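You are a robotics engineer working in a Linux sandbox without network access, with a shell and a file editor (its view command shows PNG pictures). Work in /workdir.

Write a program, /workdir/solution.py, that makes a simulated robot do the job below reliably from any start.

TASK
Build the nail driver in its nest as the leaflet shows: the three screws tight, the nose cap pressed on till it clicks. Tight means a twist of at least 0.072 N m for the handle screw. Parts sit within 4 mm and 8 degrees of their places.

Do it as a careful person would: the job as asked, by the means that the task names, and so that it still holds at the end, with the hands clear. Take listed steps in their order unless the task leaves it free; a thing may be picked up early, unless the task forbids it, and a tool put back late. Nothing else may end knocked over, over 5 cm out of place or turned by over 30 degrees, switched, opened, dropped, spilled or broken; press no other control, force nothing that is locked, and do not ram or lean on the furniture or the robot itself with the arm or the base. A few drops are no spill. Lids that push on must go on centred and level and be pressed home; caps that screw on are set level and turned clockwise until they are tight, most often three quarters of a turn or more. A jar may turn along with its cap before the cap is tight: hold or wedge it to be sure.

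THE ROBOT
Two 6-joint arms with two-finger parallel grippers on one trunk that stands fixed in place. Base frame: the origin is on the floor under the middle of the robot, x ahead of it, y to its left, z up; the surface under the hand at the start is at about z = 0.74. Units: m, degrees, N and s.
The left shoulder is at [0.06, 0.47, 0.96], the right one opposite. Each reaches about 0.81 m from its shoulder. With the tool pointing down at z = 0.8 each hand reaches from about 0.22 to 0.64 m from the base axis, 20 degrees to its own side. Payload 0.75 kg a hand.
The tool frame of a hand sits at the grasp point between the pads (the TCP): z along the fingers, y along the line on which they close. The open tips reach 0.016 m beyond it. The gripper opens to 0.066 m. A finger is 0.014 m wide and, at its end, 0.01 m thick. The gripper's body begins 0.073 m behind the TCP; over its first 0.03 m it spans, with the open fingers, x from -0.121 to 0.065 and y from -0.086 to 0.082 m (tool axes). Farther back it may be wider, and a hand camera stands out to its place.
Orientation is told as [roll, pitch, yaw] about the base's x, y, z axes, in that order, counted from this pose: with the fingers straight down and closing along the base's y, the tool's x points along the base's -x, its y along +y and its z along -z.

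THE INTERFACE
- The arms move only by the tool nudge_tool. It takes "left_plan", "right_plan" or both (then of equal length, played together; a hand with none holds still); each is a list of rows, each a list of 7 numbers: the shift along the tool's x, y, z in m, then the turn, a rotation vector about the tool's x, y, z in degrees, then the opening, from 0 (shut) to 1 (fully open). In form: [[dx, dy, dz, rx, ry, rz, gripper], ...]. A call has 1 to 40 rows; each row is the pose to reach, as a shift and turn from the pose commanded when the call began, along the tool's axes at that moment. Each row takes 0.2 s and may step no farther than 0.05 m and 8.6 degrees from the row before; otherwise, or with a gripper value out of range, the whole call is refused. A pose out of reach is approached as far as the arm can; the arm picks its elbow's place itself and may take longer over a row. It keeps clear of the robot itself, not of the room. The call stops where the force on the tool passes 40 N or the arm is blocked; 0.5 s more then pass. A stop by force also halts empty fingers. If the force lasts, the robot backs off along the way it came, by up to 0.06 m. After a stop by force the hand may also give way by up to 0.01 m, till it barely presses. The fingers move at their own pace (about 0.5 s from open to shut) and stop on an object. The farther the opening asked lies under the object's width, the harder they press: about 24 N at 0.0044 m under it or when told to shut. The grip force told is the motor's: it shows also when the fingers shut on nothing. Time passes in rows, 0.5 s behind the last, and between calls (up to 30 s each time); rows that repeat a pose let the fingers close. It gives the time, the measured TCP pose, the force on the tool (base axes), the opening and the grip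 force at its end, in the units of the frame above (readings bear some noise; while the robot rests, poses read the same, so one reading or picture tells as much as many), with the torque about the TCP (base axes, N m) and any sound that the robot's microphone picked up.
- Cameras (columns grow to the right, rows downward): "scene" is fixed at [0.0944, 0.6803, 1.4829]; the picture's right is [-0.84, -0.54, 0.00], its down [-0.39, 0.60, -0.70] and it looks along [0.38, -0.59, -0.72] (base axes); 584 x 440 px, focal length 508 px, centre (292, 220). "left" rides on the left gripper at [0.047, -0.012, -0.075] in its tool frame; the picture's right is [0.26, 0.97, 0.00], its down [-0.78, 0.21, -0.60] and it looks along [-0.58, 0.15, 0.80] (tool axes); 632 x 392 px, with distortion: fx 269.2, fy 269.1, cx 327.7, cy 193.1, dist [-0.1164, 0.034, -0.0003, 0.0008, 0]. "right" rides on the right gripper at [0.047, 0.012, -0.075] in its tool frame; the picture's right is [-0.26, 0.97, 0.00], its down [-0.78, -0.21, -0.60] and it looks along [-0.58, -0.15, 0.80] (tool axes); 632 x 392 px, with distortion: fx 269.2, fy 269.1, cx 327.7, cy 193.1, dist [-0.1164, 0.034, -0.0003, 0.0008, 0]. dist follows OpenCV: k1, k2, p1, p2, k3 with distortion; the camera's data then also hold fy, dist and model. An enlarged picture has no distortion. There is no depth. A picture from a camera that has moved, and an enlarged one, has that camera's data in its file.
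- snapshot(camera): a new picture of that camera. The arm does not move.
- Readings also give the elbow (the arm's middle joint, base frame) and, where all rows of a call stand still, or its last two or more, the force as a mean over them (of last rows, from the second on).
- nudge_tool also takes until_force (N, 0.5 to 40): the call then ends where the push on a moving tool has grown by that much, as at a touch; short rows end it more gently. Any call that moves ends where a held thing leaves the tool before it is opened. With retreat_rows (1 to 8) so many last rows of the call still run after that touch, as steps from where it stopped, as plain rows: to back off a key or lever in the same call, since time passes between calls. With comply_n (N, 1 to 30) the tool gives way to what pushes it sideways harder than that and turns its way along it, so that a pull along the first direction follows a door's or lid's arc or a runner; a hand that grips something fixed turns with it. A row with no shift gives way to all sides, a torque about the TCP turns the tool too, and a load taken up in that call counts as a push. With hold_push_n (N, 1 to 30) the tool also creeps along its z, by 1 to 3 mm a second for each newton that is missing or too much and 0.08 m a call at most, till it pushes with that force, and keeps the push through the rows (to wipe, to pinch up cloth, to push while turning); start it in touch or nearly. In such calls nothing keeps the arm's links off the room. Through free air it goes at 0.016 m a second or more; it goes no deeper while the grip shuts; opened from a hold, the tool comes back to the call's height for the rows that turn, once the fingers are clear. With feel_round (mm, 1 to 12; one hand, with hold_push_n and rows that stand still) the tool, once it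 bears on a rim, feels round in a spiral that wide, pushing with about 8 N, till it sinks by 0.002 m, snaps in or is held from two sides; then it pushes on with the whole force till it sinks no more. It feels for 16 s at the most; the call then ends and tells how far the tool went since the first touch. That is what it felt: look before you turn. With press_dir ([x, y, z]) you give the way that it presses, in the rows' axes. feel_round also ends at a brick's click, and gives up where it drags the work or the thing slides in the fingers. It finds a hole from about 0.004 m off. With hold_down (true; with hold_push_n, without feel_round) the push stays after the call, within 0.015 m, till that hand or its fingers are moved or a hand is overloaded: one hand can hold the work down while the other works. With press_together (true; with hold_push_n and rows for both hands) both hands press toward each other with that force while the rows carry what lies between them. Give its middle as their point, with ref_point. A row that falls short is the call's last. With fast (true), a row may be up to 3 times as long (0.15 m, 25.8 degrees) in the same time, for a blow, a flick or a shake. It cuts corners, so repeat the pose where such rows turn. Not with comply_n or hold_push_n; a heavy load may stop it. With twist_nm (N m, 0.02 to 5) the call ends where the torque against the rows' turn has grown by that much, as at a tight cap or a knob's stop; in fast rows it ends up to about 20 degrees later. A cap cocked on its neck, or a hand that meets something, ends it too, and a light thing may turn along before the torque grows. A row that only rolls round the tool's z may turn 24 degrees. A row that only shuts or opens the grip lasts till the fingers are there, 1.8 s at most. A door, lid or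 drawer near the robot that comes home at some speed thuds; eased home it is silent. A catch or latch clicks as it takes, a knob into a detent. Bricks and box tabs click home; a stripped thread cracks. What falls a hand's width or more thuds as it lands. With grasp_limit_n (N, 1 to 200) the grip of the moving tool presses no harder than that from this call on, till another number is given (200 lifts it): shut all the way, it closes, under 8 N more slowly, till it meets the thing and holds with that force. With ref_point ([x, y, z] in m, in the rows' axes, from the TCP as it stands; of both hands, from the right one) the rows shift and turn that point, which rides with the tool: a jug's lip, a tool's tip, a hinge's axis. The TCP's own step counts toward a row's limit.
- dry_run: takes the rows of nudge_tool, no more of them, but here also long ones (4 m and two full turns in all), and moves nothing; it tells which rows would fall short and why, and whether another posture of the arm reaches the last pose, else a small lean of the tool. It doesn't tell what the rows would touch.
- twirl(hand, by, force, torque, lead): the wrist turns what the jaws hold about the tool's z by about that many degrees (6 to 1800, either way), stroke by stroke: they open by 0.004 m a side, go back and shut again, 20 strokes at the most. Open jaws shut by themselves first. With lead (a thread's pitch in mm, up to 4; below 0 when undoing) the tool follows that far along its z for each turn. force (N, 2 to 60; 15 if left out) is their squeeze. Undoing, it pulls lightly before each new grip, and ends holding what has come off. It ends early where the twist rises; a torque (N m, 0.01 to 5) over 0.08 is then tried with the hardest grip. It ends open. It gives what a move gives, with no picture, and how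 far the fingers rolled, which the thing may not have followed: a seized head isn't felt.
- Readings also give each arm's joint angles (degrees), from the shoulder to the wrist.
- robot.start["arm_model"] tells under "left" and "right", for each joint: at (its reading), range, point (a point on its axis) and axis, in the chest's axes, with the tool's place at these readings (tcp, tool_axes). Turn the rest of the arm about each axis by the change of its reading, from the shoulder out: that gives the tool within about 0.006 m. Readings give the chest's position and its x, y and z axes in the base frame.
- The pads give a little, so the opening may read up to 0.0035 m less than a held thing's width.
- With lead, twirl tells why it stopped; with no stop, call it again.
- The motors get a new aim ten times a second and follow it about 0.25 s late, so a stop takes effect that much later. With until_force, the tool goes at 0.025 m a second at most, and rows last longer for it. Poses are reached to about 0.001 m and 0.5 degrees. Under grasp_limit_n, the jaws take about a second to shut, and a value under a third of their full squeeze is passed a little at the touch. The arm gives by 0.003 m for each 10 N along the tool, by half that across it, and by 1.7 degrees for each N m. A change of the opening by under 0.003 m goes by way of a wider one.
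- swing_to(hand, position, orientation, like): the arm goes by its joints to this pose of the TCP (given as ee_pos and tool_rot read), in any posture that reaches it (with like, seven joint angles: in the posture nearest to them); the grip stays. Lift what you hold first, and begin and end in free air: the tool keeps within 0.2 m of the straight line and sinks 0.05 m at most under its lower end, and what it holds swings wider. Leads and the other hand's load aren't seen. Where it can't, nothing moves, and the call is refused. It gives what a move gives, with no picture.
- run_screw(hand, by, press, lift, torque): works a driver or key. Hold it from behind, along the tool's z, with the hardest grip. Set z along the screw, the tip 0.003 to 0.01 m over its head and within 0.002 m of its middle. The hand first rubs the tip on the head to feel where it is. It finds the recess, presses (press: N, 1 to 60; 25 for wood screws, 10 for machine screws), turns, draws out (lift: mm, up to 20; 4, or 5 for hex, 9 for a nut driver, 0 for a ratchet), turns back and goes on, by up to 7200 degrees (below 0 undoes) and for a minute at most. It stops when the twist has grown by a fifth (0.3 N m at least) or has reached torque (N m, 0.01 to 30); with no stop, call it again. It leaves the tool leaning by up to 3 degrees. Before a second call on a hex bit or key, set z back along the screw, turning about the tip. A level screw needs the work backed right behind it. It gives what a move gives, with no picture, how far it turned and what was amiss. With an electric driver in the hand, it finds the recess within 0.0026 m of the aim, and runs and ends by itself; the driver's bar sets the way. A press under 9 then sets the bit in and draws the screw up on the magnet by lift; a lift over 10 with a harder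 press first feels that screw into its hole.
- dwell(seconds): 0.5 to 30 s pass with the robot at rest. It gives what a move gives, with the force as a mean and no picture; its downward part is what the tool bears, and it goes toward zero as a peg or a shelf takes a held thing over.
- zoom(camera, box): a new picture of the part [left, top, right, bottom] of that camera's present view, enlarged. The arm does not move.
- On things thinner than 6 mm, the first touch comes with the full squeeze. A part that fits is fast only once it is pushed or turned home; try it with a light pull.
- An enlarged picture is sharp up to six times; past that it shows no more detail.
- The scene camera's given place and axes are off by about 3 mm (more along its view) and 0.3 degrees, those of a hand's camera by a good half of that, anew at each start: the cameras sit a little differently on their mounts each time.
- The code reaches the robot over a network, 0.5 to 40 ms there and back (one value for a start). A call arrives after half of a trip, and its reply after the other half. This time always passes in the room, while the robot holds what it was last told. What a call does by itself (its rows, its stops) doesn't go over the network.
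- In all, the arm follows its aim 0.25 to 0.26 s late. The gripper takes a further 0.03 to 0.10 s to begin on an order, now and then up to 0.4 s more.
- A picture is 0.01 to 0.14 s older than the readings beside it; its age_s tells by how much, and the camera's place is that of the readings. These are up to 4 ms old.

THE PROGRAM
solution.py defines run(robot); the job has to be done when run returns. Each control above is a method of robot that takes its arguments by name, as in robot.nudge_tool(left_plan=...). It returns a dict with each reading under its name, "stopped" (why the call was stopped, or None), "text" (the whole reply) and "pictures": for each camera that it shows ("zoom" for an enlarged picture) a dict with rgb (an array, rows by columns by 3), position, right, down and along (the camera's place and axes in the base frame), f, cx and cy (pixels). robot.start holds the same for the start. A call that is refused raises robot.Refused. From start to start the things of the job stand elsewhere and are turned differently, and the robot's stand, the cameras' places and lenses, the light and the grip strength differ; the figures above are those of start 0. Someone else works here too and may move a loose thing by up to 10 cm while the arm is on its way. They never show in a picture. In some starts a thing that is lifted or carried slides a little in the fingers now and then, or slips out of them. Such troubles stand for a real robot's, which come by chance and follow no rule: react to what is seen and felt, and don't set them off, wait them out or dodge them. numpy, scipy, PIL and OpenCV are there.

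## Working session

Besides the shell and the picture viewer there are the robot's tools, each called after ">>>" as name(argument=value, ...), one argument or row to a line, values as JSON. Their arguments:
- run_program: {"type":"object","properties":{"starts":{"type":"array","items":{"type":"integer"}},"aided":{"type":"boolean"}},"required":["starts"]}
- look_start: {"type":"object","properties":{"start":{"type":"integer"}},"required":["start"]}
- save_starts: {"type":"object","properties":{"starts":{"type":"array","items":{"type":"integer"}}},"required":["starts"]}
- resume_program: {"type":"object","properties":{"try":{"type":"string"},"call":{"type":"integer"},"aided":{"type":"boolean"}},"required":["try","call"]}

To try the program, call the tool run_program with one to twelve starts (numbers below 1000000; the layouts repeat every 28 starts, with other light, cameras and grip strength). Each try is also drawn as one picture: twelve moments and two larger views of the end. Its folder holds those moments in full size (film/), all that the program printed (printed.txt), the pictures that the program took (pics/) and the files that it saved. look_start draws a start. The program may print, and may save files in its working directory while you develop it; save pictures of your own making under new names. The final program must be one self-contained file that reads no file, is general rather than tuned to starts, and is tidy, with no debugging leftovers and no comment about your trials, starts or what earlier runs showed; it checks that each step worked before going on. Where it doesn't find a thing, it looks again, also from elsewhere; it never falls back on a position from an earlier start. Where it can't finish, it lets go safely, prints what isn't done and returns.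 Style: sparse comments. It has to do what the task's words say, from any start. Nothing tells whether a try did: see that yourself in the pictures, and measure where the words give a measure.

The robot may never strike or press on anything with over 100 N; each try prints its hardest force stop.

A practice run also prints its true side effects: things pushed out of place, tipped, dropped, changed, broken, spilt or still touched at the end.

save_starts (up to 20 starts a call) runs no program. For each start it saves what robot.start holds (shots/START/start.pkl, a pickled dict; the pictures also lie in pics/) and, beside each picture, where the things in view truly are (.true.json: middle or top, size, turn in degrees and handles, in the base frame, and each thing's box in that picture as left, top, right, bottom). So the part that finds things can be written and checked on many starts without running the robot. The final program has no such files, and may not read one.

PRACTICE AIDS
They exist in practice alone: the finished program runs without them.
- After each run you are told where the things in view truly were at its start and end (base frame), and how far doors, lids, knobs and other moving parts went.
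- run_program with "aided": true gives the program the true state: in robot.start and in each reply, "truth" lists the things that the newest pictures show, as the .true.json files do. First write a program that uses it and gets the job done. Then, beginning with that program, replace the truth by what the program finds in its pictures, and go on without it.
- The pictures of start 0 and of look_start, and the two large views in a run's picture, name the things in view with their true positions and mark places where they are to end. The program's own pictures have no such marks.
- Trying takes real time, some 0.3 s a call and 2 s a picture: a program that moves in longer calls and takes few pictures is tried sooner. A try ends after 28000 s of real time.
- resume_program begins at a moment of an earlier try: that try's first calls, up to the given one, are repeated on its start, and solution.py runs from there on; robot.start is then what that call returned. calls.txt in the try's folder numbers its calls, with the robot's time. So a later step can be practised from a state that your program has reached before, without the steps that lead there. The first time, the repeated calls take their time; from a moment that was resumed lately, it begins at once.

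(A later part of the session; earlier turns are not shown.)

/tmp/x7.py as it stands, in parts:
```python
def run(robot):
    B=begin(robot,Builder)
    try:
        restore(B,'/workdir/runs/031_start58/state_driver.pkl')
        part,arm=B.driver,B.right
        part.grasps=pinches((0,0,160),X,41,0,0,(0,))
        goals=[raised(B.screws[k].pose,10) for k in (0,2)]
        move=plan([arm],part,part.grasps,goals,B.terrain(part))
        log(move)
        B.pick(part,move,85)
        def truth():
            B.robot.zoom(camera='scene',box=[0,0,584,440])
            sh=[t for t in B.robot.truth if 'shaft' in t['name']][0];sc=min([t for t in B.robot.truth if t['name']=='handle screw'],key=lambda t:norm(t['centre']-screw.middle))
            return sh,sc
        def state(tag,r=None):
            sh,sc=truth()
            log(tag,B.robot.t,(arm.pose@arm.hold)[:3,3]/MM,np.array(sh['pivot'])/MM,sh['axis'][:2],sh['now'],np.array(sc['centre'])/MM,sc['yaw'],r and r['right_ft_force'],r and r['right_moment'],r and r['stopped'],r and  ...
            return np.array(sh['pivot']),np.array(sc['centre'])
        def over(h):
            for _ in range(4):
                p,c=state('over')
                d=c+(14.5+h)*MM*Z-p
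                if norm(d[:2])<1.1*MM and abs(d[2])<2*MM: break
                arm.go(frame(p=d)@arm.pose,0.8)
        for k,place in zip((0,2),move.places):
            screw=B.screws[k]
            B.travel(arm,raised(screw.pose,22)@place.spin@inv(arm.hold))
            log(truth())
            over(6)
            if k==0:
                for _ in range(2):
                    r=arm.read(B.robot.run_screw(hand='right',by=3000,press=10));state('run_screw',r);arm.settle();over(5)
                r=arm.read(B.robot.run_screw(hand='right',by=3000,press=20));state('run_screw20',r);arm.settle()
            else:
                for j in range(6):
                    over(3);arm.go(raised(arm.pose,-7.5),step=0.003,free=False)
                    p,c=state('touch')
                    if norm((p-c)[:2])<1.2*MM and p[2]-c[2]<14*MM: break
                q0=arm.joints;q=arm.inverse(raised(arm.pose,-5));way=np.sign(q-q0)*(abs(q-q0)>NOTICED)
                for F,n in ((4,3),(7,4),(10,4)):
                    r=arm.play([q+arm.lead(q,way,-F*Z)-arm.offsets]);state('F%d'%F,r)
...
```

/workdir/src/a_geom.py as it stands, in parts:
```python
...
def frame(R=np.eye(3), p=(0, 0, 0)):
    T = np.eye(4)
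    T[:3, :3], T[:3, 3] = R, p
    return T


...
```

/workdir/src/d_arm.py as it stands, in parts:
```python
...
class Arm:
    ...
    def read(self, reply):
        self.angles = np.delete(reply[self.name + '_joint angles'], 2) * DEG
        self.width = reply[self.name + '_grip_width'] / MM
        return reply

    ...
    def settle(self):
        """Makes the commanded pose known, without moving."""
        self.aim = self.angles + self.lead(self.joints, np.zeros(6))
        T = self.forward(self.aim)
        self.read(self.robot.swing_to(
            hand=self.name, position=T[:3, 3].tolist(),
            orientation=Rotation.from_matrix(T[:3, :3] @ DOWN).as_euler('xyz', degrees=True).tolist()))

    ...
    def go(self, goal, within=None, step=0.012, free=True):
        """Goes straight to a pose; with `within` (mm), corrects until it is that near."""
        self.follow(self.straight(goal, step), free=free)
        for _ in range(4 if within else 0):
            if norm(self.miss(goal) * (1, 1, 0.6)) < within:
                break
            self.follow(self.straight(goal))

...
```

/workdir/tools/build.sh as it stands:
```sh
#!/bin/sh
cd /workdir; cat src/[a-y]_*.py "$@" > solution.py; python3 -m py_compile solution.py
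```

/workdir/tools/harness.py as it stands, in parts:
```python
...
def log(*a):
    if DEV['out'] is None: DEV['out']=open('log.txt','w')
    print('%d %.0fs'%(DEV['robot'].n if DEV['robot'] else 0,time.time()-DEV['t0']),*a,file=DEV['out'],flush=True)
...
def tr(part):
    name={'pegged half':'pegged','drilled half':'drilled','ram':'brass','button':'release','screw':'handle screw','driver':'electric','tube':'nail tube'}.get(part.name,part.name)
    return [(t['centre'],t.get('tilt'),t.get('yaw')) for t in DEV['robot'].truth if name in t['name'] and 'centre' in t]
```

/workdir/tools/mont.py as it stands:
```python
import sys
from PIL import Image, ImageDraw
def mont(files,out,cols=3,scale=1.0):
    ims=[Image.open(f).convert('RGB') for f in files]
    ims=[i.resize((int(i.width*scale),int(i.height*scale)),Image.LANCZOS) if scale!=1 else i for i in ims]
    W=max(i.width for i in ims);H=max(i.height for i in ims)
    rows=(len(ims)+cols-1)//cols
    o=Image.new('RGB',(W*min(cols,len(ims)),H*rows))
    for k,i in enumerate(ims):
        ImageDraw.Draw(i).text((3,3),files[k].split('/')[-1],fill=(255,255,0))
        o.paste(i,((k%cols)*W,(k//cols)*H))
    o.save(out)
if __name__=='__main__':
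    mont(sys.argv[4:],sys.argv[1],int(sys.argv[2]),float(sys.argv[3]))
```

>>> resume_program(
  try="031_start58",
  call=749,
  aided=true,
)

```text
start 58: the program ran to its end; ended at 1287 s after 23 calls; force stops 0; side effects: nd power is still touched; picture: runs/032_start58/film.png
truly, at the start (base frame, m): pegged handle half middle [0.342, 0.15, 0.751], turned -94.0 degrees; collared nail tube middle [0.541, -0.202, 0.762], turned -17.0 degrees; brass ram middle [0.497, -0.145, 0.757], turned -17.0 degrees; ram spring middle [0.475, -0.216, 0.757], turned -17.0 degrees; nylon buffer middle [0.458, -0.269, 0.759], turned -17.0 degrees; release button middle [0.547, 0.256, 0.747], turned 104.0 degrees; button spring middle [0.445, -0.312, 0.752], turned -17.0 degrees; drilled handle half middle [0.508, 0.093, 0.749], turned -105.0 degrees; handle screw middle [0.334, -0.094, 0.76], turned -95.0 degrees; handle screw middle [0.303, -0.22, 0.754], turned 97.0 degrees; handle screw middle [0.353, -0.034, 0.76], turned 18.0 degrees; chrome nose cap middle [0.505, -0.321, 0.759], turned -17.0 degrees; electric cross screwdriver middle [0.397, -0.429, 0.899], turned -100.0 degrees; cross screwdriver middle [0.485, -0.445, 0.837], turned -100.0 degrees; way bar (green end pushed in: it drives in; red: o middle [0.392, -0.428, 0.848], slid to 0.005 (shut -0.005, open 0.005); screwdriver block middle [0.442, -0.437, 0.775], turned -100.0 degrees
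truly, at the end (base frame, m): pegged handle half middle [0.369, -0.06, 0.757], turned -90.0 degrees; collared nail tube middle [0.412, -0.178, 0.763], turned -1.0 degrees; brass ram middle [0.411, -0.082, 0.763], turned 0.0 degrees; nylon buffer middle [0.411, -0.011, 0.762], turned 0.0 degrees; release button middle [0.372, -0.028, 0.763], turned -89.0 degrees; button spring middle [0.372, -0.005, 0.762], turned -1.0 degrees; drilled handle half middle [0.371, -0.062, 0.776], turned -88.0 degrees; handle screw middle [0.317, 0.059, 0.743], turned -180.0 degrees; handle screw middle [0.388, -0.118, 0.777], turned 144.0 degrees; handle screw middle [0.406, 0.006, 0.775], turned -15.0 degrees; chrome nose cap middle [0.504, -0.321, 0.759], turned -17.0 degrees; electric cross screwdriver middle [0.387, -0.118, 0.951], turned -90.0 degrees; way bar (green end pushed in: it drives in; red: o middle [0.383, -0.118, 0.9], slid to 0.005 (shut -0.005, open 0.005); electric cross screwdriver shaft middle [0.388, -0.118, 0.847], turned to -0.0 degrees (shut 0.0, open 360.0); works board middle [0.503, -0.229, 0.749], turned -108.0 degrees; rusty striker middle [0.392, 0.53, 0.792], turned -90.0 degrees
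truly, parts that move: way bar (green end pushed in: it drives in; red: o slides from -5 (shut) to 5 (open) mm: 5 at the start, 5 to 5 on the way, 5 at the end; electric cross screwdriver shaft turns from 0 (shut) to 360 (open) degrees: -0 at the start, -0 to -0 on the way, -0 at the end; electric cross screwdriver shaft turns from 0 (shut) to 360 (open) degrees: -0 at the start, -0 to -0 on the way, -0 at the end; electric cross screwdriver shaft turns from 0 (shut) to 360 (open) degrees: -0 at the start, -0 to -0 on the way, -0 at the end; electric cross screwdriver shaft turns from 0 (shut) to 360 (open) degrees: -0 at the start, -0 to -0 on the way, -0 at the end; electric cross screwdriver shaft turns from 0 (shut) to 360 (open) degrees: -0 at the start, -0 to -0 on the way, -0 at the end; electric cross screwdriver shaft turns from 0 (shut) to 360 (open) degrees: -0 at the start, -0 to -0 on the way, -0 at the end
```

```bash
cd /workdir; cut -c1-400 runs/032_start58/log.txt
```

```text
749 10s Move(cost=np.float64(0.11655887448866536), arm=<<run_path>.Arm object at 0x7fa98102cb90>, grasp=Grasp(pose=array([[ 0.  ,  1.  ,  0.  ,  0.  ],
       [ 1.  ,  0.  ,  0.  , -0.  ],
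       [ 0.  ,  0.  , -1.  ,  0.18],
       [ 0.  ,  0.  ,  0.  ,  1.  ]]), width=41, cost=0, skew=array([[1., 0., 0., 0.],
       [0., 1., 0., 0.],
       [0., 0., 1., 0.],
       [0., 0., 0., 1.]])), pick=Stance(cost=np.float64(0.0), tool=array([[ 0.98, -0.19,  0.  ,  0.39],
       [-0.19, -0.98,  0.  , -0.43],
       [ 0.  ,  0.  , -1.  ,  0.92],
       [ 0.  ,  0.  ,  0.  ,  1.  ]]), spin=array([[1., 0., 0., 0.],
       [0., 1., 0., 0.],
       [0., 0., 1., 0.],
       [0., 0., 0., 1.]]), gap=6, lift=0), places=[Stance(cost=np.float64(8.099215989263797e-16), tool=array([[ 1.  , -0.  ,  0.  ,  0.38],
       [-0.  , -1.  ,  0.  , -0.12],
       [ 0.  ,  0.  , -1.  ,  0.97],
       [ 0.  ,  0.  ,  0.  ,  1.  ]]), spin=array([[1., 0., 0., 0.],
       [0., 1., 0., 0.],
       [0., 0., 1., 0.],
       [0., 0., 0., 1.]]), gap=3, lift=0), Stance(cost=np.float64(0.11655887448866456), tool=array([[ 0.26,  0.96,  0.  ,  0.31],
       [ 0.96, -0.26,  0.  , -0.01],
       [ 0.  ,  0.  , -1.  ,  0.97],
       [ 0.  ,  0.  ,  0.  ,  1.  ]]), spin=array([[ 0.26, -0.97,  0.  ,  0.  ],
       [ 0.97,  0.26,  0.  ,  0.  ],
       [ 0.  ,  0.  ,  1.  ,  0.  ],
       [ 0.  ,  0.  ,  0.  ,  1.  ]]), gap=3, lift=0)])
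752 22s sight driver 0.94 [-0.44  0.3  -0.3   0.13 -0.1   0.16]
756 26s pick miss [ 0.56 -0.2   1.3 ] width 42.1
758 31s lifted [0.71] [-0.13 -0.11  0.46  0.07 -0.03  0.25]
760 37s ({'name': 'electric cross screwdriver shaft', 'centre': [0.385, -0.116, 0.856], 'moves': 'turns', 'axis': [-0.01, 0.0, 1.0], 'pivot': [0.385, -0.116, 0.807], 'now': -0.0, 'shut_open': [0.0, 360.0]}, {'name': 'handle screw', 'centre': [0.388, -0.118, 0.777], 'size': [0.009, 0.009, 0.029], 'yaw': 144.0, 'tilt': 0, 'foot_top_z': [0.763, 0.792]})
761 37s over 1274.9 [ 380.4  -118.05  808.53] [ 385. -116.  807.] [-0.01, 0.0] -0.0 [ 388. -118.  777.] 144.0 None None None None
766 46s over 1281.1 [ 382.87 -120.23  799.58] [ 387. -119.  799.] [0.0, 0.0] -0.0 [ 388. -118.  777.] 144.0 None None None None
771 54s over 1287.3 [ 383.88 -119.4   798.65] [ 388. -118.  798.] [0.0, 0.0] -0.0 [ 388. -118.  777.] 144.0 None None None None
771 54s Traceback (most recent call last):
  File "solution.py", line 1815, in run
    r=arm.read(B.robot.run_screw(hand='right',by=3000,press=10));state('run_screw',r);arm.settle();over(5)
               ~~~~~~~~~~~~~~~~~^^^^^^^^^^^^^^^^^^^^^^^^^^^^^^^
  File "solution.py", line 1748, in g
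    out=f(**k);s.n+=1;s.t=out.get('time',s.t);s.last=out
    return self._answer()
           ~~~~~~~~~~~~^^
Refused: null is not a number from 0 to 20
```

View /workdir/runs/032_start58/film.png

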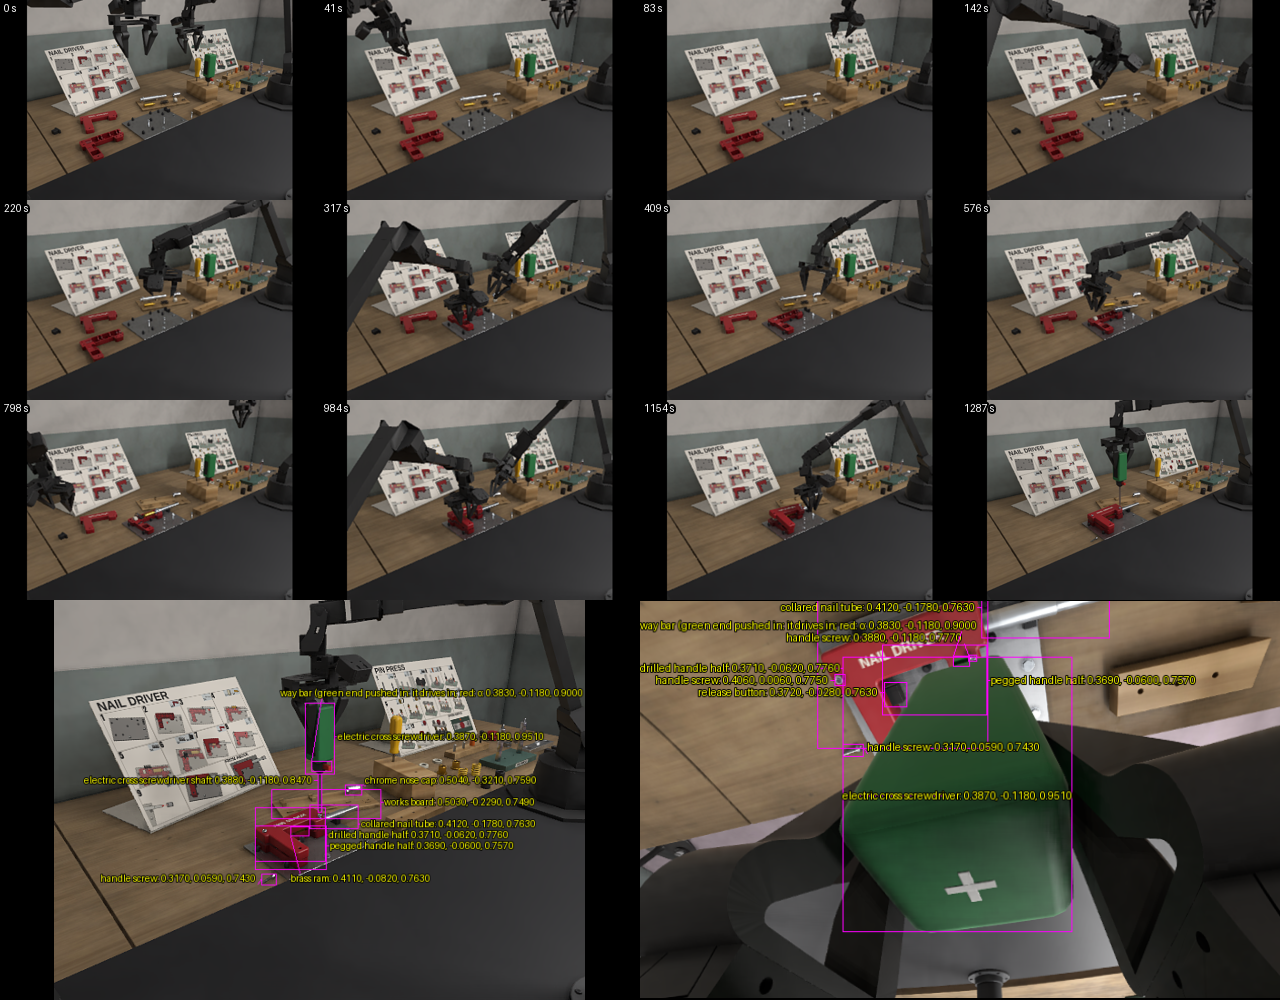

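```bash
cd /workdir; python3 - <<'E'
s=open('/tmp/x7.py').read()
s=s.replace("        log(move)\n","")
s=s.replace("press=10)","press=10,lift=4)").replace("press=20)","press=20,lift=4)")
s=s.replace("""            log(truth())
""","""            p,c=state('arrived')
            if k==0:
                T=arm.pose
                for q in ((.448,-.10,.807),(.448,-.10,.770),(.438,-.10,.770),(.432,-.10,.770),(.448,-.10,.770),(.448,-.10,.81),tuple(p)):
                    arm.go(frame(p=np.array(q)-p)@T,step=0.005,free=False);state('push');log(tr(B.parts[7]))
""")
s=s.replace("for k,place in zip((0,2),move.places):","for k,place in zip((0,),move.places):")
# first own press, then run_screw, all on screw 0
a=s.index("            if k==0:\n                for _ in range(2)");b=s.index("            else:\n")
s=s[:a]+"            if True:\n"+s[b+len("            else:\n"):]
s=s.replace("""state('run_screw',r);arm.settle()
""","""state('run_screw',r);arm.settle();over(5)
                r=arm.read(B.robot.run_screw(hand='right',by=3000,press=10,lift=4));state('run_screw',r);arm.settle();over(5)
                r=arm.read(B.robot.run_screw(hand='right',by=3000,press=20,lift=4,torque=0.08));state('run_screw20',r);arm.settle()
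""")
open('/tmp/x7.py','w').write(s)
E
tools/build.sh tools/harness.py /tmp/x7.py
```

```text
(no output)
```

>>> resume_program(
  try="031_start58",
  call=749,
  aided=true,
)

```text
start 58: the program ran to its end; ended at 1416 s after 98 calls; force stops 0; side effects: nd power is still touched; picture: runs/033_start58/film.png
truly, at the start (base frame, m): pegged handle half middle [0.342, 0.15, 0.751], turned -94.0 degrees; collared nail tube middle [0.541, -0.202, 0.762], turned -17.0 degrees; brass ram middle [0.497, -0.145, 0.757], turned -17.0 degrees; ram spring middle [0.475, -0.216, 0.757], turned -17.0 degrees; nylon buffer middle [0.458, -0.269, 0.759], turned -17.0 degrees; release button middle [0.547, 0.256, 0.747], turned 104.0 degrees; button spring middle [0.445, -0.312, 0.752], turned -17.0 degrees; drilled handle half middle [0.508, 0.093, 0.749], turned -105.0 degrees; handle screw middle [0.334, -0.094, 0.76], turned -95.0 degrees; handle screw middle [0.303, -0.22, 0.754], turned 97.0 degrees; handle screw middle [0.353, -0.034, 0.76], turned 18.0 degrees; chrome nose cap middle [0.505, -0.321, 0.759], turned -17.0 degrees; electric cross screwdriver middle [0.397, -0.429, 0.899], turned -100.0 degrees; cross screwdriver middle [0.485, -0.445, 0.837], turned -100.0 degrees; way bar (green end pushed in: it drives in; red: o middle [0.392, -0.428, 0.848], slid to 0.005 (shut -0.005, open 0.005); screwdriver block middle [0.442, -0.437, 0.775], turned -100.0 degrees
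truly, at the end (base frame, m): pegged handle half middle [0.369, -0.06, 0.757], turned -90.0 degrees; collared nail tube middle [0.411, -0.178, 0.763], turned 3.0 degrees; button spring middle [0.372, -0.005, 0.763], turned 0.0 degrees; drilled handle half middle [0.371, -0.06, 0.774], turned -91.0 degrees; handle screw middle [0.317, 0.059, 0.743], turned -180.0 degrees; handle screw middle [0.384, -0.117, 0.77], turned 68.0 degrees; handle screw middle [0.408, 0.005, 0.778], turned -13.0 degrees; chrome nose cap middle [0.504, -0.321, 0.759], turned -17.0 degrees; electric cross screwdriver middle [0.356, -0.178, 0.928], turned -85.0 degrees; way bar (green end pushed in: it drives in; red: o middle [0.362, -0.155, 0.884], slid to 0.005 (shut -0.005, open 0.005); electric cross screwdriver shaft middle [0.379, -0.13, 0.839], turned to -3892.5 degrees (shut 0.0, open 360.0); screw stand middle [0.312, -0.335, 0.751], turned -90.0 degrees; works board middle [0.503, -0.229, 0.749], turned -108.0 degrees; cross screwdriver middle [0.485, -0.445, 0.837], turned -100.0 degrees; rusty striker middle [0.392, 0.53, 0.792], turned -90.0 degrees; screwdriver block middle [0.442, -0.438, 0.775], turned -100.0 degrees
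truly, parts that move: way bar (green end pushed in: it drives in; red: o slides from -5 (shut) to 5 (open) mm: 5 at the start, 5 to 5 on the way, 5 at the end; electric cross screwdriver shaft turns from 0 (shut) to 360 (open) degrees: -0 at the start, -0 to -0 on the way, -0 at the end; electric cross screwdriver shaft turns from 0 (shut) to 360 (open) degrees: -0 at the start, -0 to -0 on the way, -0 at the end; electric cross screwdriver shaft turns from 0 (shut) to 360 (open) degrees: -0 at the start, -0 to -0 on the way, -0 at the end; electric cross screwdriver shaft turns from 0 (shut) to 360 (open) degrees: -0 at the start, -0 to -0 on the way, -0 at the end; electric cross screwdriver shaft turns from 0 (shut) to 360 (open) degrees: -0 at the start, -0 to -0 on the way, -0 at the end; electric cross screwdriver shaft turns from 0 (shut) to 360 (open) degrees: -0 at the start, -0 to -0 on the way, -0 at the end; electric cross screwdriver shaft turns from 0 (shut) to 360 (open) degrees: -0 at the start, -0 to -0 on the way, -0 at the end
```

```bash
cd /workdir; cut -c1-520 runs/033_start58/log.txt
```

```text
752 15s sight driver 0.92 [-0.47  0.76 -0.32  0.16 -0.08  0.26]
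756 21s pick miss [ 0.3  -0.04  1.17] width 41.9
758 27s lifted [0.72] [-0.39 -0.11  0.28  0.15  0.01  0.14]
760 33s arrived 1268.7 [ 380.46 -119.73  810.33] [ 385. -118.  809.] [-0.01, 0.0] -0.0 [ 388. -118.  777.] 144.0 None None None None
762 39s push 1272.9 [ 443.86 -100.65  810.27] [447. -99. 809.] [-0.01, 0.0] -0.0 [ 388. -118.  777.] 144.0 None None None None
762 39s [([0.371, -0.062, 0.776], 3, -88.0)]
764 44s push 1275.8 [ 444.95 -101.8   769.98] [ 449. -101.  769.] [-0.01, 0.0] -0.0 [ 388. -118.  777.] 144.0 None None None None
764 44s [([0.371, -0.062, 0.776], 3, -88.0)]
766 48s push 1277.8 [ 433.86 -101.44  770.05] [ 438. -100.  769.] [-0.01, 0.0] -0.0 [ 388. -118.  778.] 144.0 None None None None
766 48s [([0.371, -0.061, 0.776], 3, -88.0)]
768 54s push 1279.6 [ 429.9  -103.07  770.8 ] [ 434. -102.  770.] [-0.01, 0.01] -0.0 [ 383. -117.  777.] 138.0 None None None None
768 54s [([0.369, -0.06, 0.777], 4, -91.0)]
770 58s push 1281.6 [ 443.34 -101.52  773.27] [ 448. -100.  772.] [-0.01, 0.0] -0.0 [ 384. -117.  774.] 130.0 None None None None
770 58s [([0.37, -0.06, 0.775], 4, -90.0)]
772 62s push 1284.6 [ 444.28 -102.43  813.68] [ 449. -101.  813.] [-0.01, 0.0] -0.0 [ 384. -117.  774.] 130.0 None None None None
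772 62s [([0.37, -0.06, 0.775], 4, -90.0)]
774 68s push 1288.8 [ 380.04 -120.19  808.55] [ 385. -119.  808.] [-0.01, 0.0] -0.0 [ 384. -117.  774.] 130.0 None None None None
774 68s [([0.37, -0.06, 0.775], 4, -90.0)]
775 69s over 1288.8 [ 380.04 -120.19  808.55] [ 385. -119.  808.] [-0.01, 0.0] -0.0 [ 384. -117.  774.] 130.0 None None None None
780 77s over 1295.3 [ 379.1  -118.78  795.37] [ 383. -117.  794.] [-0.01, 0.0] -0.0 [ 384. -117.  774.] 130.0 None None None None
781 78s over 1295.3 [ 379.1  -118.78  795.37] [ 383. -118.  794.] [-0.01, 0.0] -0.0 [ 384. -117.  774.] 130.0 None None None None
787 89s over 1303.1 [ 380.52 -117.2   792.07] [ 385. -116.  790.] [-0.01, 0.0] -0.0 [ 384. -117.  774.] 130.0 None None None None
789 92s over 1304.7 [ 379.54 -118.28  794.13] [ 383. -117.  792.] [-0.01, 0.0] -0.0 [ 384. -117.  774.] 130.0 None None None None
791 98s touch 1306.7 [ 379.49 -118.6   787.91] [ 384. -117.  786.] [-0.01, 0.0] -94.1 [ 384. -117.  774.] 39.0 None None None None
793 101s F4 1307.6 [ 379.76 -118.3   787.3 ] [ 384. -117.  786.] [-0.01, 0.0] -212.7 [ 384. -117.  774.] -79.0 [8.7, 9.5, 21.0] [-0.79, 0.57, -0.03] None []
795 106s F4 1308.6 [ 379.46 -117.67  785.96] [ 384. -117.  785.] [-0.01, 0.0] -789.6 [ 384. -117.  772.] 67.0 [0.1, 0.5, 12.3] [-0.4, 0.29, 0.02] None []
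797 109s F4 1309.7 [ 379.7  -117.41  785.14] [ 384. -117.  784.] [-0.01, 0.0] -1228.9 [ 384. -117.  772.] -9.0 [-1.3, 0.8, 11.6] [-0.28, 0.25, -0.05] None []
799 112s F7 1310.4 [ 380.12 -117.91  784.63] [ 384. -117.  783.] [-0.01, 0.0] -1594.8 [ 384. -117.  771.] -13.0 [5.8, 6.6, 20.4] [-0.42, 0.34, 0.04] None []
801 116s F7 1311.5 [ 379.11 -117.76  782.25] [ 384. -117.  782.] [-0.01, 0.0] -1992.4 [ 384. -117.  770.] 93.0 [3.0, 4.2, 16.6] [-0.26, 0.12, 0.21] None []
803 119s F7 1312.5 [ 379.53 -118.26  781.74] [ 383. -117.  783.] [-0.01, 0.0] -2235.2 [ 384. -117.  770.] 92.0 [0.9, 2.6, 13.1] [-0.01, -0.12, 0.11] None []
805 123s F7 1313.6 [ 379.76 -117.99  780.92] [ 383. -117.  782.] [-0.01, 0.0] -2445.0 [ 383. -117.  770.] 92.0 [0.5, 1.2, 12.9] [-0.1, -0.1, 0.31] None []
807 126s F10 1314.4 [ 380.54 -118.12  780.62] [ 383. -118.  782.] [-0.01, 0.0] -2620.6 [ 383. -117.  770.] 92.0 [-3.9, -5.7, 10.2] [0.33, -0.33, 0.19] None []
809 129s F10 1315.4 [ 379.14 -118.44  777.82] [ 383. -118.  782.] [-0.01, 0.0] -2890.4 [ 383. -117.  770.] 83.0 [-1.4, -1.2, 4.1] [0.32, -0.23, 0.05] None []
811 133s F10 1316.5 [ 378.93 -118.67  776.99] [ 383. -117.  783.] [-0.01, 0.0] -3142.8 [ 383. -117.  770.] 75.0 [-1.0, -0.7, 15.7] [0.32, -0.42, 0.08] None []
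813 136s F10 1317.5 [ 378.5  -119.14  775.33] [ 383. -118.  782.] [-0.01, 0.01] -3367.0 [ 383. -117.  770.] 70.0 [0.2, 2.0, 10.2] [0.17, -0.21, 0.25] None []
815 141s relaxed 1319.1 [ 378.23 -118.47  776.16] [ 383. -118.  783.] [-0.01, 0.01] -3533.5 [ 383. -117.  770.] 68.0 None None None None
817 144s over 1320.7 [ 378.2  -118.52  785.95] [ 383. -117.  793.] [-0.01, 0.0] -3533.5 [ 383. -117.  770.] 68.0 None None None None
822 152s over 1327.1 [ 378.14 -118.58  782.55] [ 383. -117.  790.] [-0.01, 0.0] -3533.5 [ 383. -117.  770.] 68.0 None None None None
824 180s run_screw 1350.4 [ 384.58 -112.33  776.2 ] [ 389. -113.  784.] [-0.17, -0.24] -3533.5 [ 383. -117.  770.] 68.0 [-6.5, -6.0, -5.5] [0.39, -0.43, -0.01] the bit has left its recess ['turned: 0.0', 'stopped: the bit has left its recess']
826 183s over 1351.2 [ 384.8  -111.37  776.91] [ 389. -113.  784.] [-0.16, -0.24] -3533.5 [ 383. -117.  770.] 68.0 None None None None
829 186s over 1354.3 [ 379.16 -115.66  782.46] [ 382. -116.  789.] [-0.16, -0.24] -3533.5 [ 383. -117.  770.] 68.0 None None None None
834 193s over 1360.6 [ 380.   -116.01  783.3 ] [ 384. -117.  790.] [-0.17, -0.24] -3533.5 [ 383. -117.  770.] 68.0 None None None None
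836 222s run_screw 1383.8 [ 384.48 -107.39  774.37] [ 391. -111.  782.] [-0.32, -0.45] -3533.5 [ 383. -117.  770.] 68.0 [1.9, 2.1, -2.3] [0.22, -0.05, -0.03] the bit has left its recess ['turned: 0.0', 'stopped: the bit has left its recess']
838 225s over 1384.6 [ 384.23 -105.83  775.46] [ 390. -110.  782.] [-0.32, -0.46] -3533.5 [ 383. -117.  770.] 68.0 None None None None
842 233s over 1389.5 [ 376.84 -113.05  782.03] [ 383. -116.  789.] [-0.32, -0.46] -3533.5 [ 383. -117.  770.] 68.0 None None None None
844 279s run_screw20 1413.2 [ 384.4  -104.27  775.02] [ 388. -108.  782.] [-0.22, -0.47] -3892.5 [ 384. -117.  770.] 68.0 [-1.6, 0.5, -1.6] [0.1, -0.26, -0.1] the bit has left its recess ['turned: 0.0', 'stopped: the bit has left its recess']
847 286s up 1415.7 [ 386.6  -103.41  791.33] [ 390. -107.  797.] [-0.22, -0.47] -3892.5 [ 384. -117.  770.] 68.0 None None None None
```

```bash
cd /workdir
grep -n "def aim" -A32 /tmp/x4.py | head -70; ls runs/027_start3 | head -50 | tr '\n' ' '; cut -c1-200 runs/027_start3/log.txt | tail -32
```

```text
calls.txt film film.png log.txt pics printed.txt solution.py state_over.pkl v0580_001.pkl v0580_001.png v0587_002.pkl v0587_002.png v0591_003.pkl v0591_003.png v0592_004.pkl v0592_004.png v0596_005.pkl v0596_005.png v0597_006.pkl v0597_006.png v0601_007.pkl v0601_007.png v0602_008.pkl v0602_008.png v0606_009.pkl v0606_009.png v0607_010.pkl v0607_010.png v0611_011.pkl v0611_011.png v0612_012.pkl v0612_012.png v0616_013.pkl v0616_013.png v0617_014.pkl v0617_014.png v0621_015.pkl v0621_015.png v0622_016.pkl v0622_016.png v0626_017.pkl v0626_017.png v0627_018.pkl v0627_018.png v0631_019.pkl v0631_019.png v0632_020.pkl v0632_020.png v0636_021.pkl v0636_021.png 605 47s move [ 0.2  -1.14  1.35  0.57 -0.24 -0.53] err [-0.    0.04  0.05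  0.03  0.04 -0.17] tip [0.2  0.22 0.68]
607 49s    belief [367.68  39.01 802.94] ([0.368, 0.035, 0.799], [-0.01, 0.01, 1.0]) [-0.  0.  1.]
608 51s move [-0.15  0.29 -0.16  0.18  0.04 -0.22] err [ 0.05  0.01 -0.04  0.22 -0.04 -0.18] tip [-0.08 -0.98 -0.53]
609 52s move [ 0.07  0.35 -0.98 -0.97  0.07  1.23] err [-0.07  0.05  0.08  0.17  0.13 -0.13] tip [0.35 0.31 0.63]
610 54s move [ 0.43 -0.35  1.05  0.94 -0.6  -1.06] err [-0.13  0.05  0.15  0.36 -0.1  -0.44] tip [-1.4   0.69  0.9 ]
612 55s    belief [367.85  40.75 799.66] ([0.368, 0.037, 0.796], [-0.01, 0.01, 1.0]) [-0. -0.  1.]
613 57s move [ 0.18 -0.18 -0.44 -0.87  0.15  1.12] err [ 0.12 -0.12  0.24  0.07 -0.05  0.08] tip [2.04 0.2  0.38]
614 58s move [-0.62  0.22 -0.4  -0.28  0.48 -0.13] err [ 0.02  0.08 -0.3  -0.52  0.02  0.73] tip [-0.06 -0.03 -0.16]
615 60s move [ 0.16  0.09  0.12  0.56 -0.17 -0.66] err [ 0.04  0.11 -0.12  0.14  0.07 -0.04] tip [ 0.39 -1.    0.  ]
617 62s    belief [368.88  42.34 802.32] ([0.369, 0.038, 0.797], [0.0, 0.01, 1.0]) [ 0. -0.  1.]
618 64s move [ 0.33 -0.1   0.19  0.07 -0.4   0.01] err [-0.13  0.1  -0.09 -0.37 -0.1   0.29] tip [-1.65  1.45  1.2 ]
619 65s move [-0.56 -0.18  0.07  0.05  0.7  -0.32] err [ 0.06  0.18 -0.17  0.45 -0.1  -0.68] tip [-1.37 -1.93 -0.18]
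620 66s move [ 0.21 -0.69  0.99 -0.01 -0.19  0.27] err [-0.01  0.19  0.01  0.41 -0.01 -0.27] tip [ 0.12 -0.56  1.23]
622 69s    belief [367.24  39.32 801.7 ] ([0.367, 0.036, 0.798], [0.0, 0.01, 1.0]) [ 0. -0.  1.]
623 70s move [ 0.06  1.04 -1.65 -0.88  0.05  0.92] err [ 0.04 -0.04  0.15 -0.12 -0.15  0.08] tip [0.29 0.91 0.93]
624 72s move [-0.18 -1.07  1.55  0.8   0.15 -1.04] err [-0.02  0.17 -0.25 -0.1   0.05  0.04] tip [-0.85 -0.57  0.15]
625 74s move [ 0.22  0.93 -1.17 -0.24 -0.15  0.52] err [ 0.08 -0.03 -0.13  0.24  0.05 -0.02] tip [ 0.51 -1.8  -1.68]
627 76s    belief [370.02  45.08 801.17] ([0.37, 0.041, 0.796], [0.0, 0.01, 1.0]) [ 0. -0.  1.]
628 77s move [ 0.09 -0.75  0.8  -0.33 -0.18  0.25] err [-0.09  0.15 -0.3   0.33 -0.02 -0.05] tip [-1.84 -1.51 -1.1 ]
629 79s move [-0.58  0.2   0.11 -0.32  0.56 -0.4 ] err [ 0.08  0.1  -0.01 -0.28  0.04  0.5 ] tip [1.8  0.45 1.49]
630 81s move [ 0.11 -0.02 -0.27  0.09 -0.16 -0.13] err [-0.11  0.02 -0.23  0.11  0.06 -0.17] tip [-1.94 -0.85 -1.61]
632 83s    belief [373.53  41.65 802.95] ([0.373, 0.038, 0.799], [-0.01, 0.01, 1.0]) [-0. -0.  1.]
633 84s move [ 0.72 -0.62  0.84  0.07 -0.57  0.33] err [-0.12  0.12 -0.04  0.03  0.17 -0.03] tip [-0.16  0.46  0.82]
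634 85s move [-0.21  0.72 -1.09 -0.46  0.16  0.37] err [ 0.01 -0.02 -0.11 -0.14 -0.06  0.23] tip [-0.45 -0.26 -0.67]
635 87s move [ 0.24 -0.2   1.1   1.14 -0.31 -1.35] err [ 0.06 -0.2   0.2   0.06  0.01 -0.05] tip [ 1.1   0.16 -0.76]
637 89s    belief [366.59  42.72 799.83] ([0.367, 0.039, 0.795], [0.0, 0.01, 1.0]) [ 0. -0.  1.]
638 90s move [-0.75 -0.25 -0.24 -0.85  0.68  0.61] err [-0.05 -0.05 -0.06  0.05  0.02 -0.21] tip [-1.09 -0.31 -1.05]
639 92s move [ 0.58  0.11  0.64  0.87 -0.6  -0.63] err [ 0.02 -0.11  0.36  0.13  0.    0.13] tip [2.11 1.18 1.12]
639 92s [[ 0.02 -0.29  0.09 -0.35 -0.04  0.22]
 [ 0.04 -0.16  0.03 -0.57 -0.19  0.07]
 [-0.01 -0.42  0.16 -0.13  0.1   0.38]]
639 92s CHECKPOINT over
```

```bash
cd /workdir; grep -n "sight\|PLAN" runs/031_start58/log.txt | cut -c1-130; ls runs/031_start58/v0*.png | wc -l
```

```text
10:98 168s sight screw 0.79 [ 1.57  0.29  0.11  0.04 -0.02 -4.92]
18:118 190s PLAN pegged half ('left', 0.83, 6, 0.0, array([ 0.,  0., -1.]), array([ 0.,  0., -1.]))
19:122 197s sight pegged half 0.88 [-0.88 -0.77 -0.3   0.1  -0.03  0.15]
31:157 235s PLAN tube ('right', 0.03, 6, 0.0, array([ 0.  ,  0.09, -1.  ]), array([ 0.,  0., -1.]))
32:161 242s sight tube 0.57 [-0.79  0.17 -1.34  0.12  0.07  0.3 ]
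49:215 309s PLAN tube ('right', 0.03, 6, 0.0, array([ 0.  ,  0.09, -1.  ]), array([ 0.,  0., -1.]))
50:217 312s sight tube 0.55 [-0.09 -0.78  0.01 -0.    0.01  0.19]
62:247 356s PLAN buffer ('right', 0.86, 6, 3.0, array([ 0.09,  0.  , -1.  ]), array([ 0.09,  0.  , -1.  ]))
63:249 359s sight buffer 0.97 [-0.54 -0.   -2.25 -0.05  0.32  0.11]
76:286 413s PLAN ram ('right', 0.09, 6, 0.1, array([-0.09,  0.  , -1.  ]), array([-0.09,  0.  , -1.  ]))
77:288 418s sight ram 0.49 [-0.8  -0.4  -0.01  0.   -0.01  0.12]
94:341 501s PLAN ram spring ('right', 0.22, 6, 0.9, array([ 0.,  0., -1.]), array([ 0.,  0., -1.]))
95:343 506s sight ram spring 0.62 [-0.84 -0.8  -1.79 -0.1   0.21 -0.09]
108:378 559s PLAN button spring ('right', 0.56, 6, 2.0, array([-0.09,  0.  , -1.  ]), array([-0.09,  0.  , -1.  ]))
109:380 564s sight button spring 0.61 [-1.89 -0.58  1.25 -0.04  0.29  0.03]
120:409 611s PLAN button ('left', 0.27, 6, 0.0, array([ 0.17,  0.  , -0.98]), array([ 0.17,  0.  , -0.98]))
121:412 617s sight button 0.00 [-0.   -0.03  0.    0.    0.   -5.  ]
125:429 638s PLAN button ('left', 0.27, 6, 0.0, array([ 0.17,  0.  , -0.98]), array([ 0.17,  0.  , -0.98]))
126:431 644s sight button 0.68 [ 0.81  0.33  0.19 -0.05  0.01  0.32]
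146:491 736s PLAN drilled half ('left', 0.83, 6, 0.0, array([ 0.,  0., -1.]), array([ 0.,  0., -1.]))
147:494 743s sight drilled half 0.92 [-1.19 -0.16  0.5   0.03 -0.1  -0.33]
189:655 1004s PLAN screw ('right', 0.99, 6, 3.7, array([-0.09,  0.  , -1.  ]), array([-0.09,  0.  , -1.  ]))
190:659 1013s sight screw 0.70 [-0.31  0.3  -0.1   0.   -0.02  0.24]
202:692 1068s PLAN screw ('right', 1.23, 6, 4.0, array([-0.17,  0.  , -0.98]), array([-0.17,  0.  , -0.98]))
203:694 1073s sight screw 0.73 [ 0.38 -0.22 -0.16 -0.01 -0.02  5.56]
214:721 1129s PLAN screw ('right', 1.0, 6, 4.0, array([ 0.,  0., -1.]), array([ 0.,  0., -1.]))
215:723 1133s sight screw 0.83 [ 0.71 -0.06 -0.02  0.06 -0.01 -5.13]
291
```

```bash
cd /workdir; grep -n "def run" -A62 runs/027_start3/solution.py | cut -c1-190; cd runs/031_start58; sed -n 146,188p log.txt | cut -c1-130; python3 ../../tools/mont.py /tmp/m.png 2 1 v0380_*.png v0161_*.png $(ls v064*.png | tail -2)
```

```text
1558:def run(robot):
1559-    B=begin(robot,Handler)
1560-    try:
1561-        restore(B,'/workdir/runs/022_start3/state_screws.pkl')
1562-        half=B.parts[0];half.shape=CLOSED;part=B.part('driver');screws=B.parts[8:11]
1563-        goals=[raised(s.pose,4) for s in screws]
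1564-        move=plan(B.arms,part,part.pose,goals,B.terrain(part))
1565-        arm=move.arm
1566-        log('PLAN',arm.name,move.cost,[arm.inverse(s.tool)/DEG for s in [move.pick]+move.places])
1567-        B.pick(part,move,80)
1568-        screw=screws[2];tool=goals[2]@move.places[2].spin@inv(arm.hold)
1569-        B.travel(arm,raised(tool,20))
1570-        tip=goals[2][:3,3]
1571-        with B.watching(arm,tip+np.outer((2,10,20),Z*MM),[raised(tool,20),tool,raised(tool,60)]):
1572-            rng=np.random.default_rng(1)
1573-            for k in range(30):
1574-                T=frame(p=rng.uniform(-3,3,3)*MM)@raised(tool,12)
1575-                q0=arm.joints;arm.go(T,step=0.005)
1576-                q=arm.inverse(T)
1577-                log('move',(q-q0)/DEG,'err',(arm.joints-q)/DEG,'tip',arm.miss(T))
1578-                if k%3==0:
1579-                    for a in (arm,B.watcher):
1580-                        v=B.view(a,tip+np.outer((0,12),Z*MM),30);B.drift(v,[B.nest,half]);show(v,part,arm.pose@arm.hold,k)
1581-                    sh=[t for t in B.robot.truth if 'shaft' in t['name']]
1582-                    log('   belief',(arm.pose@arm.hold)[:3,3]/MM,sh and (sh[0]['pivot'],sh[0]['axis']),(arm.pose@arm.hold)[:3,2])
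1583-            log(arm.learned/DEG)
1584-            checkpoint(B,'over')
1585-    except Exception:
1586-        log(traceback.format_exc())
491 736s PLAN drilled half ('left', 0.83, 6, 0.0, array([ 0.,  0., -1.]), array([ 0.,  0., -1.]))
494 743s sight drilled half 0.92 [-1.19 -0.16  0.5   0.03 -0.1  -0.33]
502 751s pick miss [-0.39 -0.21  0.18] width 31.5
504 754s lifted [0.76] [-0.45  0.44 -0.16 -0.68 -0.74 -0.01]
508 766s over right [0.7  0.67] [-1.21  0.29 -1.35  0.57  1.4  -0.22]
512 773s align [ 0.97 -1.74  0.02] [0.6  0.83] [ 1.39 -0.32  0.07  0.05 -0.57  0.18]
519 783s align [-0.08 -1.95 -0.7 ] [0.66 0.82] [ 0.54 -0.06  0.22  0.27  0.12 -0.06]
522 787s align [ 0.11 -0.33 -0.2 ] [0.67 0.78] [-0.17 -0.02 -0.26 -0.08 -0.43 -0.13]
525 792s step [-0.43 -0.36 -4.16] high 2.7 5.8 [0.69 0.7 ] [ 0.78  0.22 -1.57 -0.27  0.83  0.54]
532 803s align [-0.81  0.69 -0.21] [0.65 0.79] [-0.95 -0.29  1.98 -0.15 -0.92 -0.41]
539 813s align [-0.35 -0.41 -0.19] [0.66 0.81] [ 0.31  0.   -0.18  0.4   0.38 -0.02]
542 817s step [0.07 0.07 1.61] high -3.2 -0.2 [0.69 0.66] [-0.66  0.13  0.63  0.18 -0.56 -0.48]
545 822s step [ 0.22  1.12 -1.14] high -1.0 3.4 [0.64 0.69] [ 0.34 -0.18  0.32 -0.37  1.18  0.6 ]
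550 830s align [-0.75  0.64 -1.  ] [0.62 0.79] [ 0.08  0.05 -1.17  0.26 -0.34  0.07]
553 834s align [-0.34 -1.15  1.02] [0.68 0.78] [ 0.2  -0.09  0.17  0.07 -0.24 -0.2 ]
560 845s align [-0.4   0.34 -0.89] [0.67 0.8 ] [-0.11  0.09 -0.34 -0.04 -0.46 -0.11]
563 850s step [0.45 1.57 1.03] high -1.4 -0.6 [0.7  0.68] [-0.42  0.02  1.   -0.61  0.16  0.01]
566 856s step [-1.19 -1.06 -4.26] high 3.0 5.6 [0.68 0.73] [ 0.74 -0.21 -0.04  0.3   0.64  0.33]
570 863s align [-0.81  0.75 -0.11] [0.66 0.7 ] [-0.35  0.17 -0.58  0.2  -0.27 -0.12]
577 872s align [-1.25 -0.4  -2.67] [0.69 0.81] [ 0.14 -0.03 -0.24  0.2   0.03 -0.12]
583 881s align [-0.04  1.06  0.42] [0.68 0.79] [ 0.15  0.03  0.26 -0.39 -0.02  0.05]
587 887s align [-0.2  -0.03  0.83] [0.67 0.76] [-0.22 -0.06  0.02  0.24 -0.29 -0.13]
590 891s step [-0.31  0.51  1.31] high -1.4 -1.2 [0.59 0.68] [ 0.02 -0.07  0.16 -0.03  0.01  0.07]
593 897s step [-0.97  0.8  -5.35] high 4.9 6.0 [0.68 0.72] [ 0.02  0.21 -0.8   0.23  0.45 -0.15]
601 908s align [0.69 0.87 1.04] [0.68 0.78] [-0.14 -0.13  0.35 -0.33 -0.04  0.14]
604 913s align [0.38 0.62 1.67] [0.68 0.76] [-0.26  0.18  0.08  0.32 -0.38 -0.33]
607 917s align [-0.1  -0.27  1.03] [0.6  0.72] [ 0.43 -0.02  0.06 -0.05  0.42  0.27]
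610 921s step [ 0.25  0.94 -0.35] high -0.1 0.8 [0.67 0.66] [-0.07 -0.17  0.18 -0.11 -0.31 -0.1 ]
613 927s step [-0.88  0.22 -5.69] high 2.5 9.1 [0.76 0.65] [ 0.6  -0.17  0.13 -0.35  1.81  0.29]
617 933s align [-0.69 -0.52  0.31] [0.7  0.79] [-0.52  0.21 -0.53  0.17 -0.64 -0.26]
620 938s step [ 0.39 -0.06  0.22] high -0.5 0.1 [0.67 0.69] [ 0.18 -0.18  0.45 -0.16  0.44  0.34]
623 944s step [-0.41 -0.2  -0.63] high -1.1 2.3 [0.7  0.65] [-0.47  0.16 -0.08 -0.08 -1.05 -0.56]
626 951s step [-0.59  0.24 -1.52] high -0.0 3.1 [0.69 0.69] [ 0.3   0.2  -0.03 -0.    1.1   0.54]
631 959s align [-0.18  0.01 -0.57] [0.65 0.79] [-0.39 -0.18  0.18 -0.21 -0.64 -0.32]
634 964s step [-1.49 -0.01 -3.64] high 3.5 3.8 [0.72 0.72] [ 0.02 -0.03  0.03 -0.03  0.29 -0.24]
640 973s align [-0.16  0.01 -0.31] [0.73 0.75] [-0.01 -0.01 -0.11  0.11 -0.49 -0.01]
643 979s step [-0.18  2.09  1.76] high -2.4 -0.6 [0.74 0.73] [0.32 0.05 0.32 0.29 1.03 0.29]
646 985s step [ 0.71 -0.07 -2.15] high 2.1 2.3 [0.75 0.73] [-0.33  0.07  0.53 -0.13  0.14 -0.12]
649 992s step [-0.5  -0.24 -0.17] high 0.1 0.3 [0.76 0.69] [-0.05  0.14  0.38  0.1   0.03 -0.2 ]
653 998s check drilled half 0.83 [ 0.22 -0.25 -0.21  0.26 -0.35 -0.03]
654 999s check drilled half 0.66 [ 0.46  0.15 -0.22  0.1  -0.43 -0.23]
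655 1002s TRUTH [([0.37, -0.06, 0.772], 0, -90.0)]
655 1002s CHECKPOINT screw0
```

View /tmp/m.png

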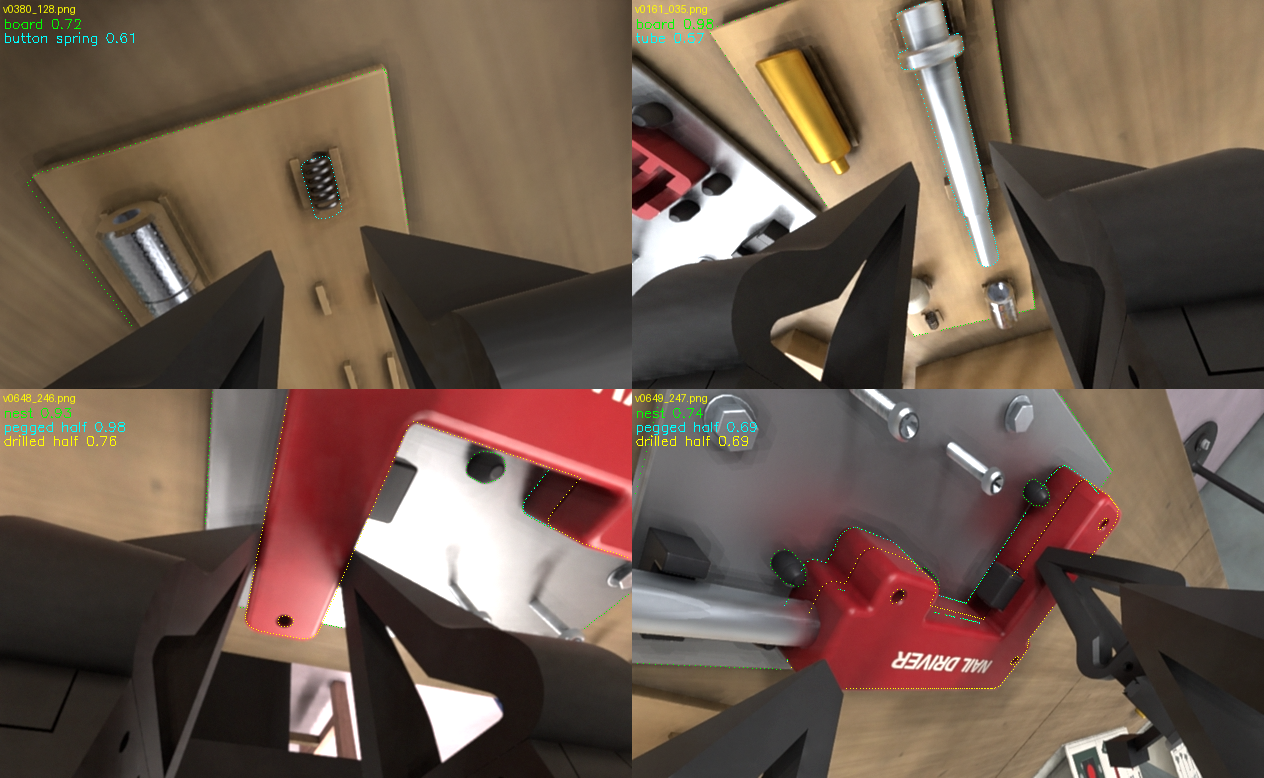

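```bash
cd /workdir/runs/027_start3; python3 ../../tools/mont.py /tmp/m.png 2 1 v0601_007.png v0602_008.png v0631_019.png v0632_020.png; grep -l "def aim" /tmp/*.py ../0*/solution.py
```

```text
../026_start3/solution.py
```

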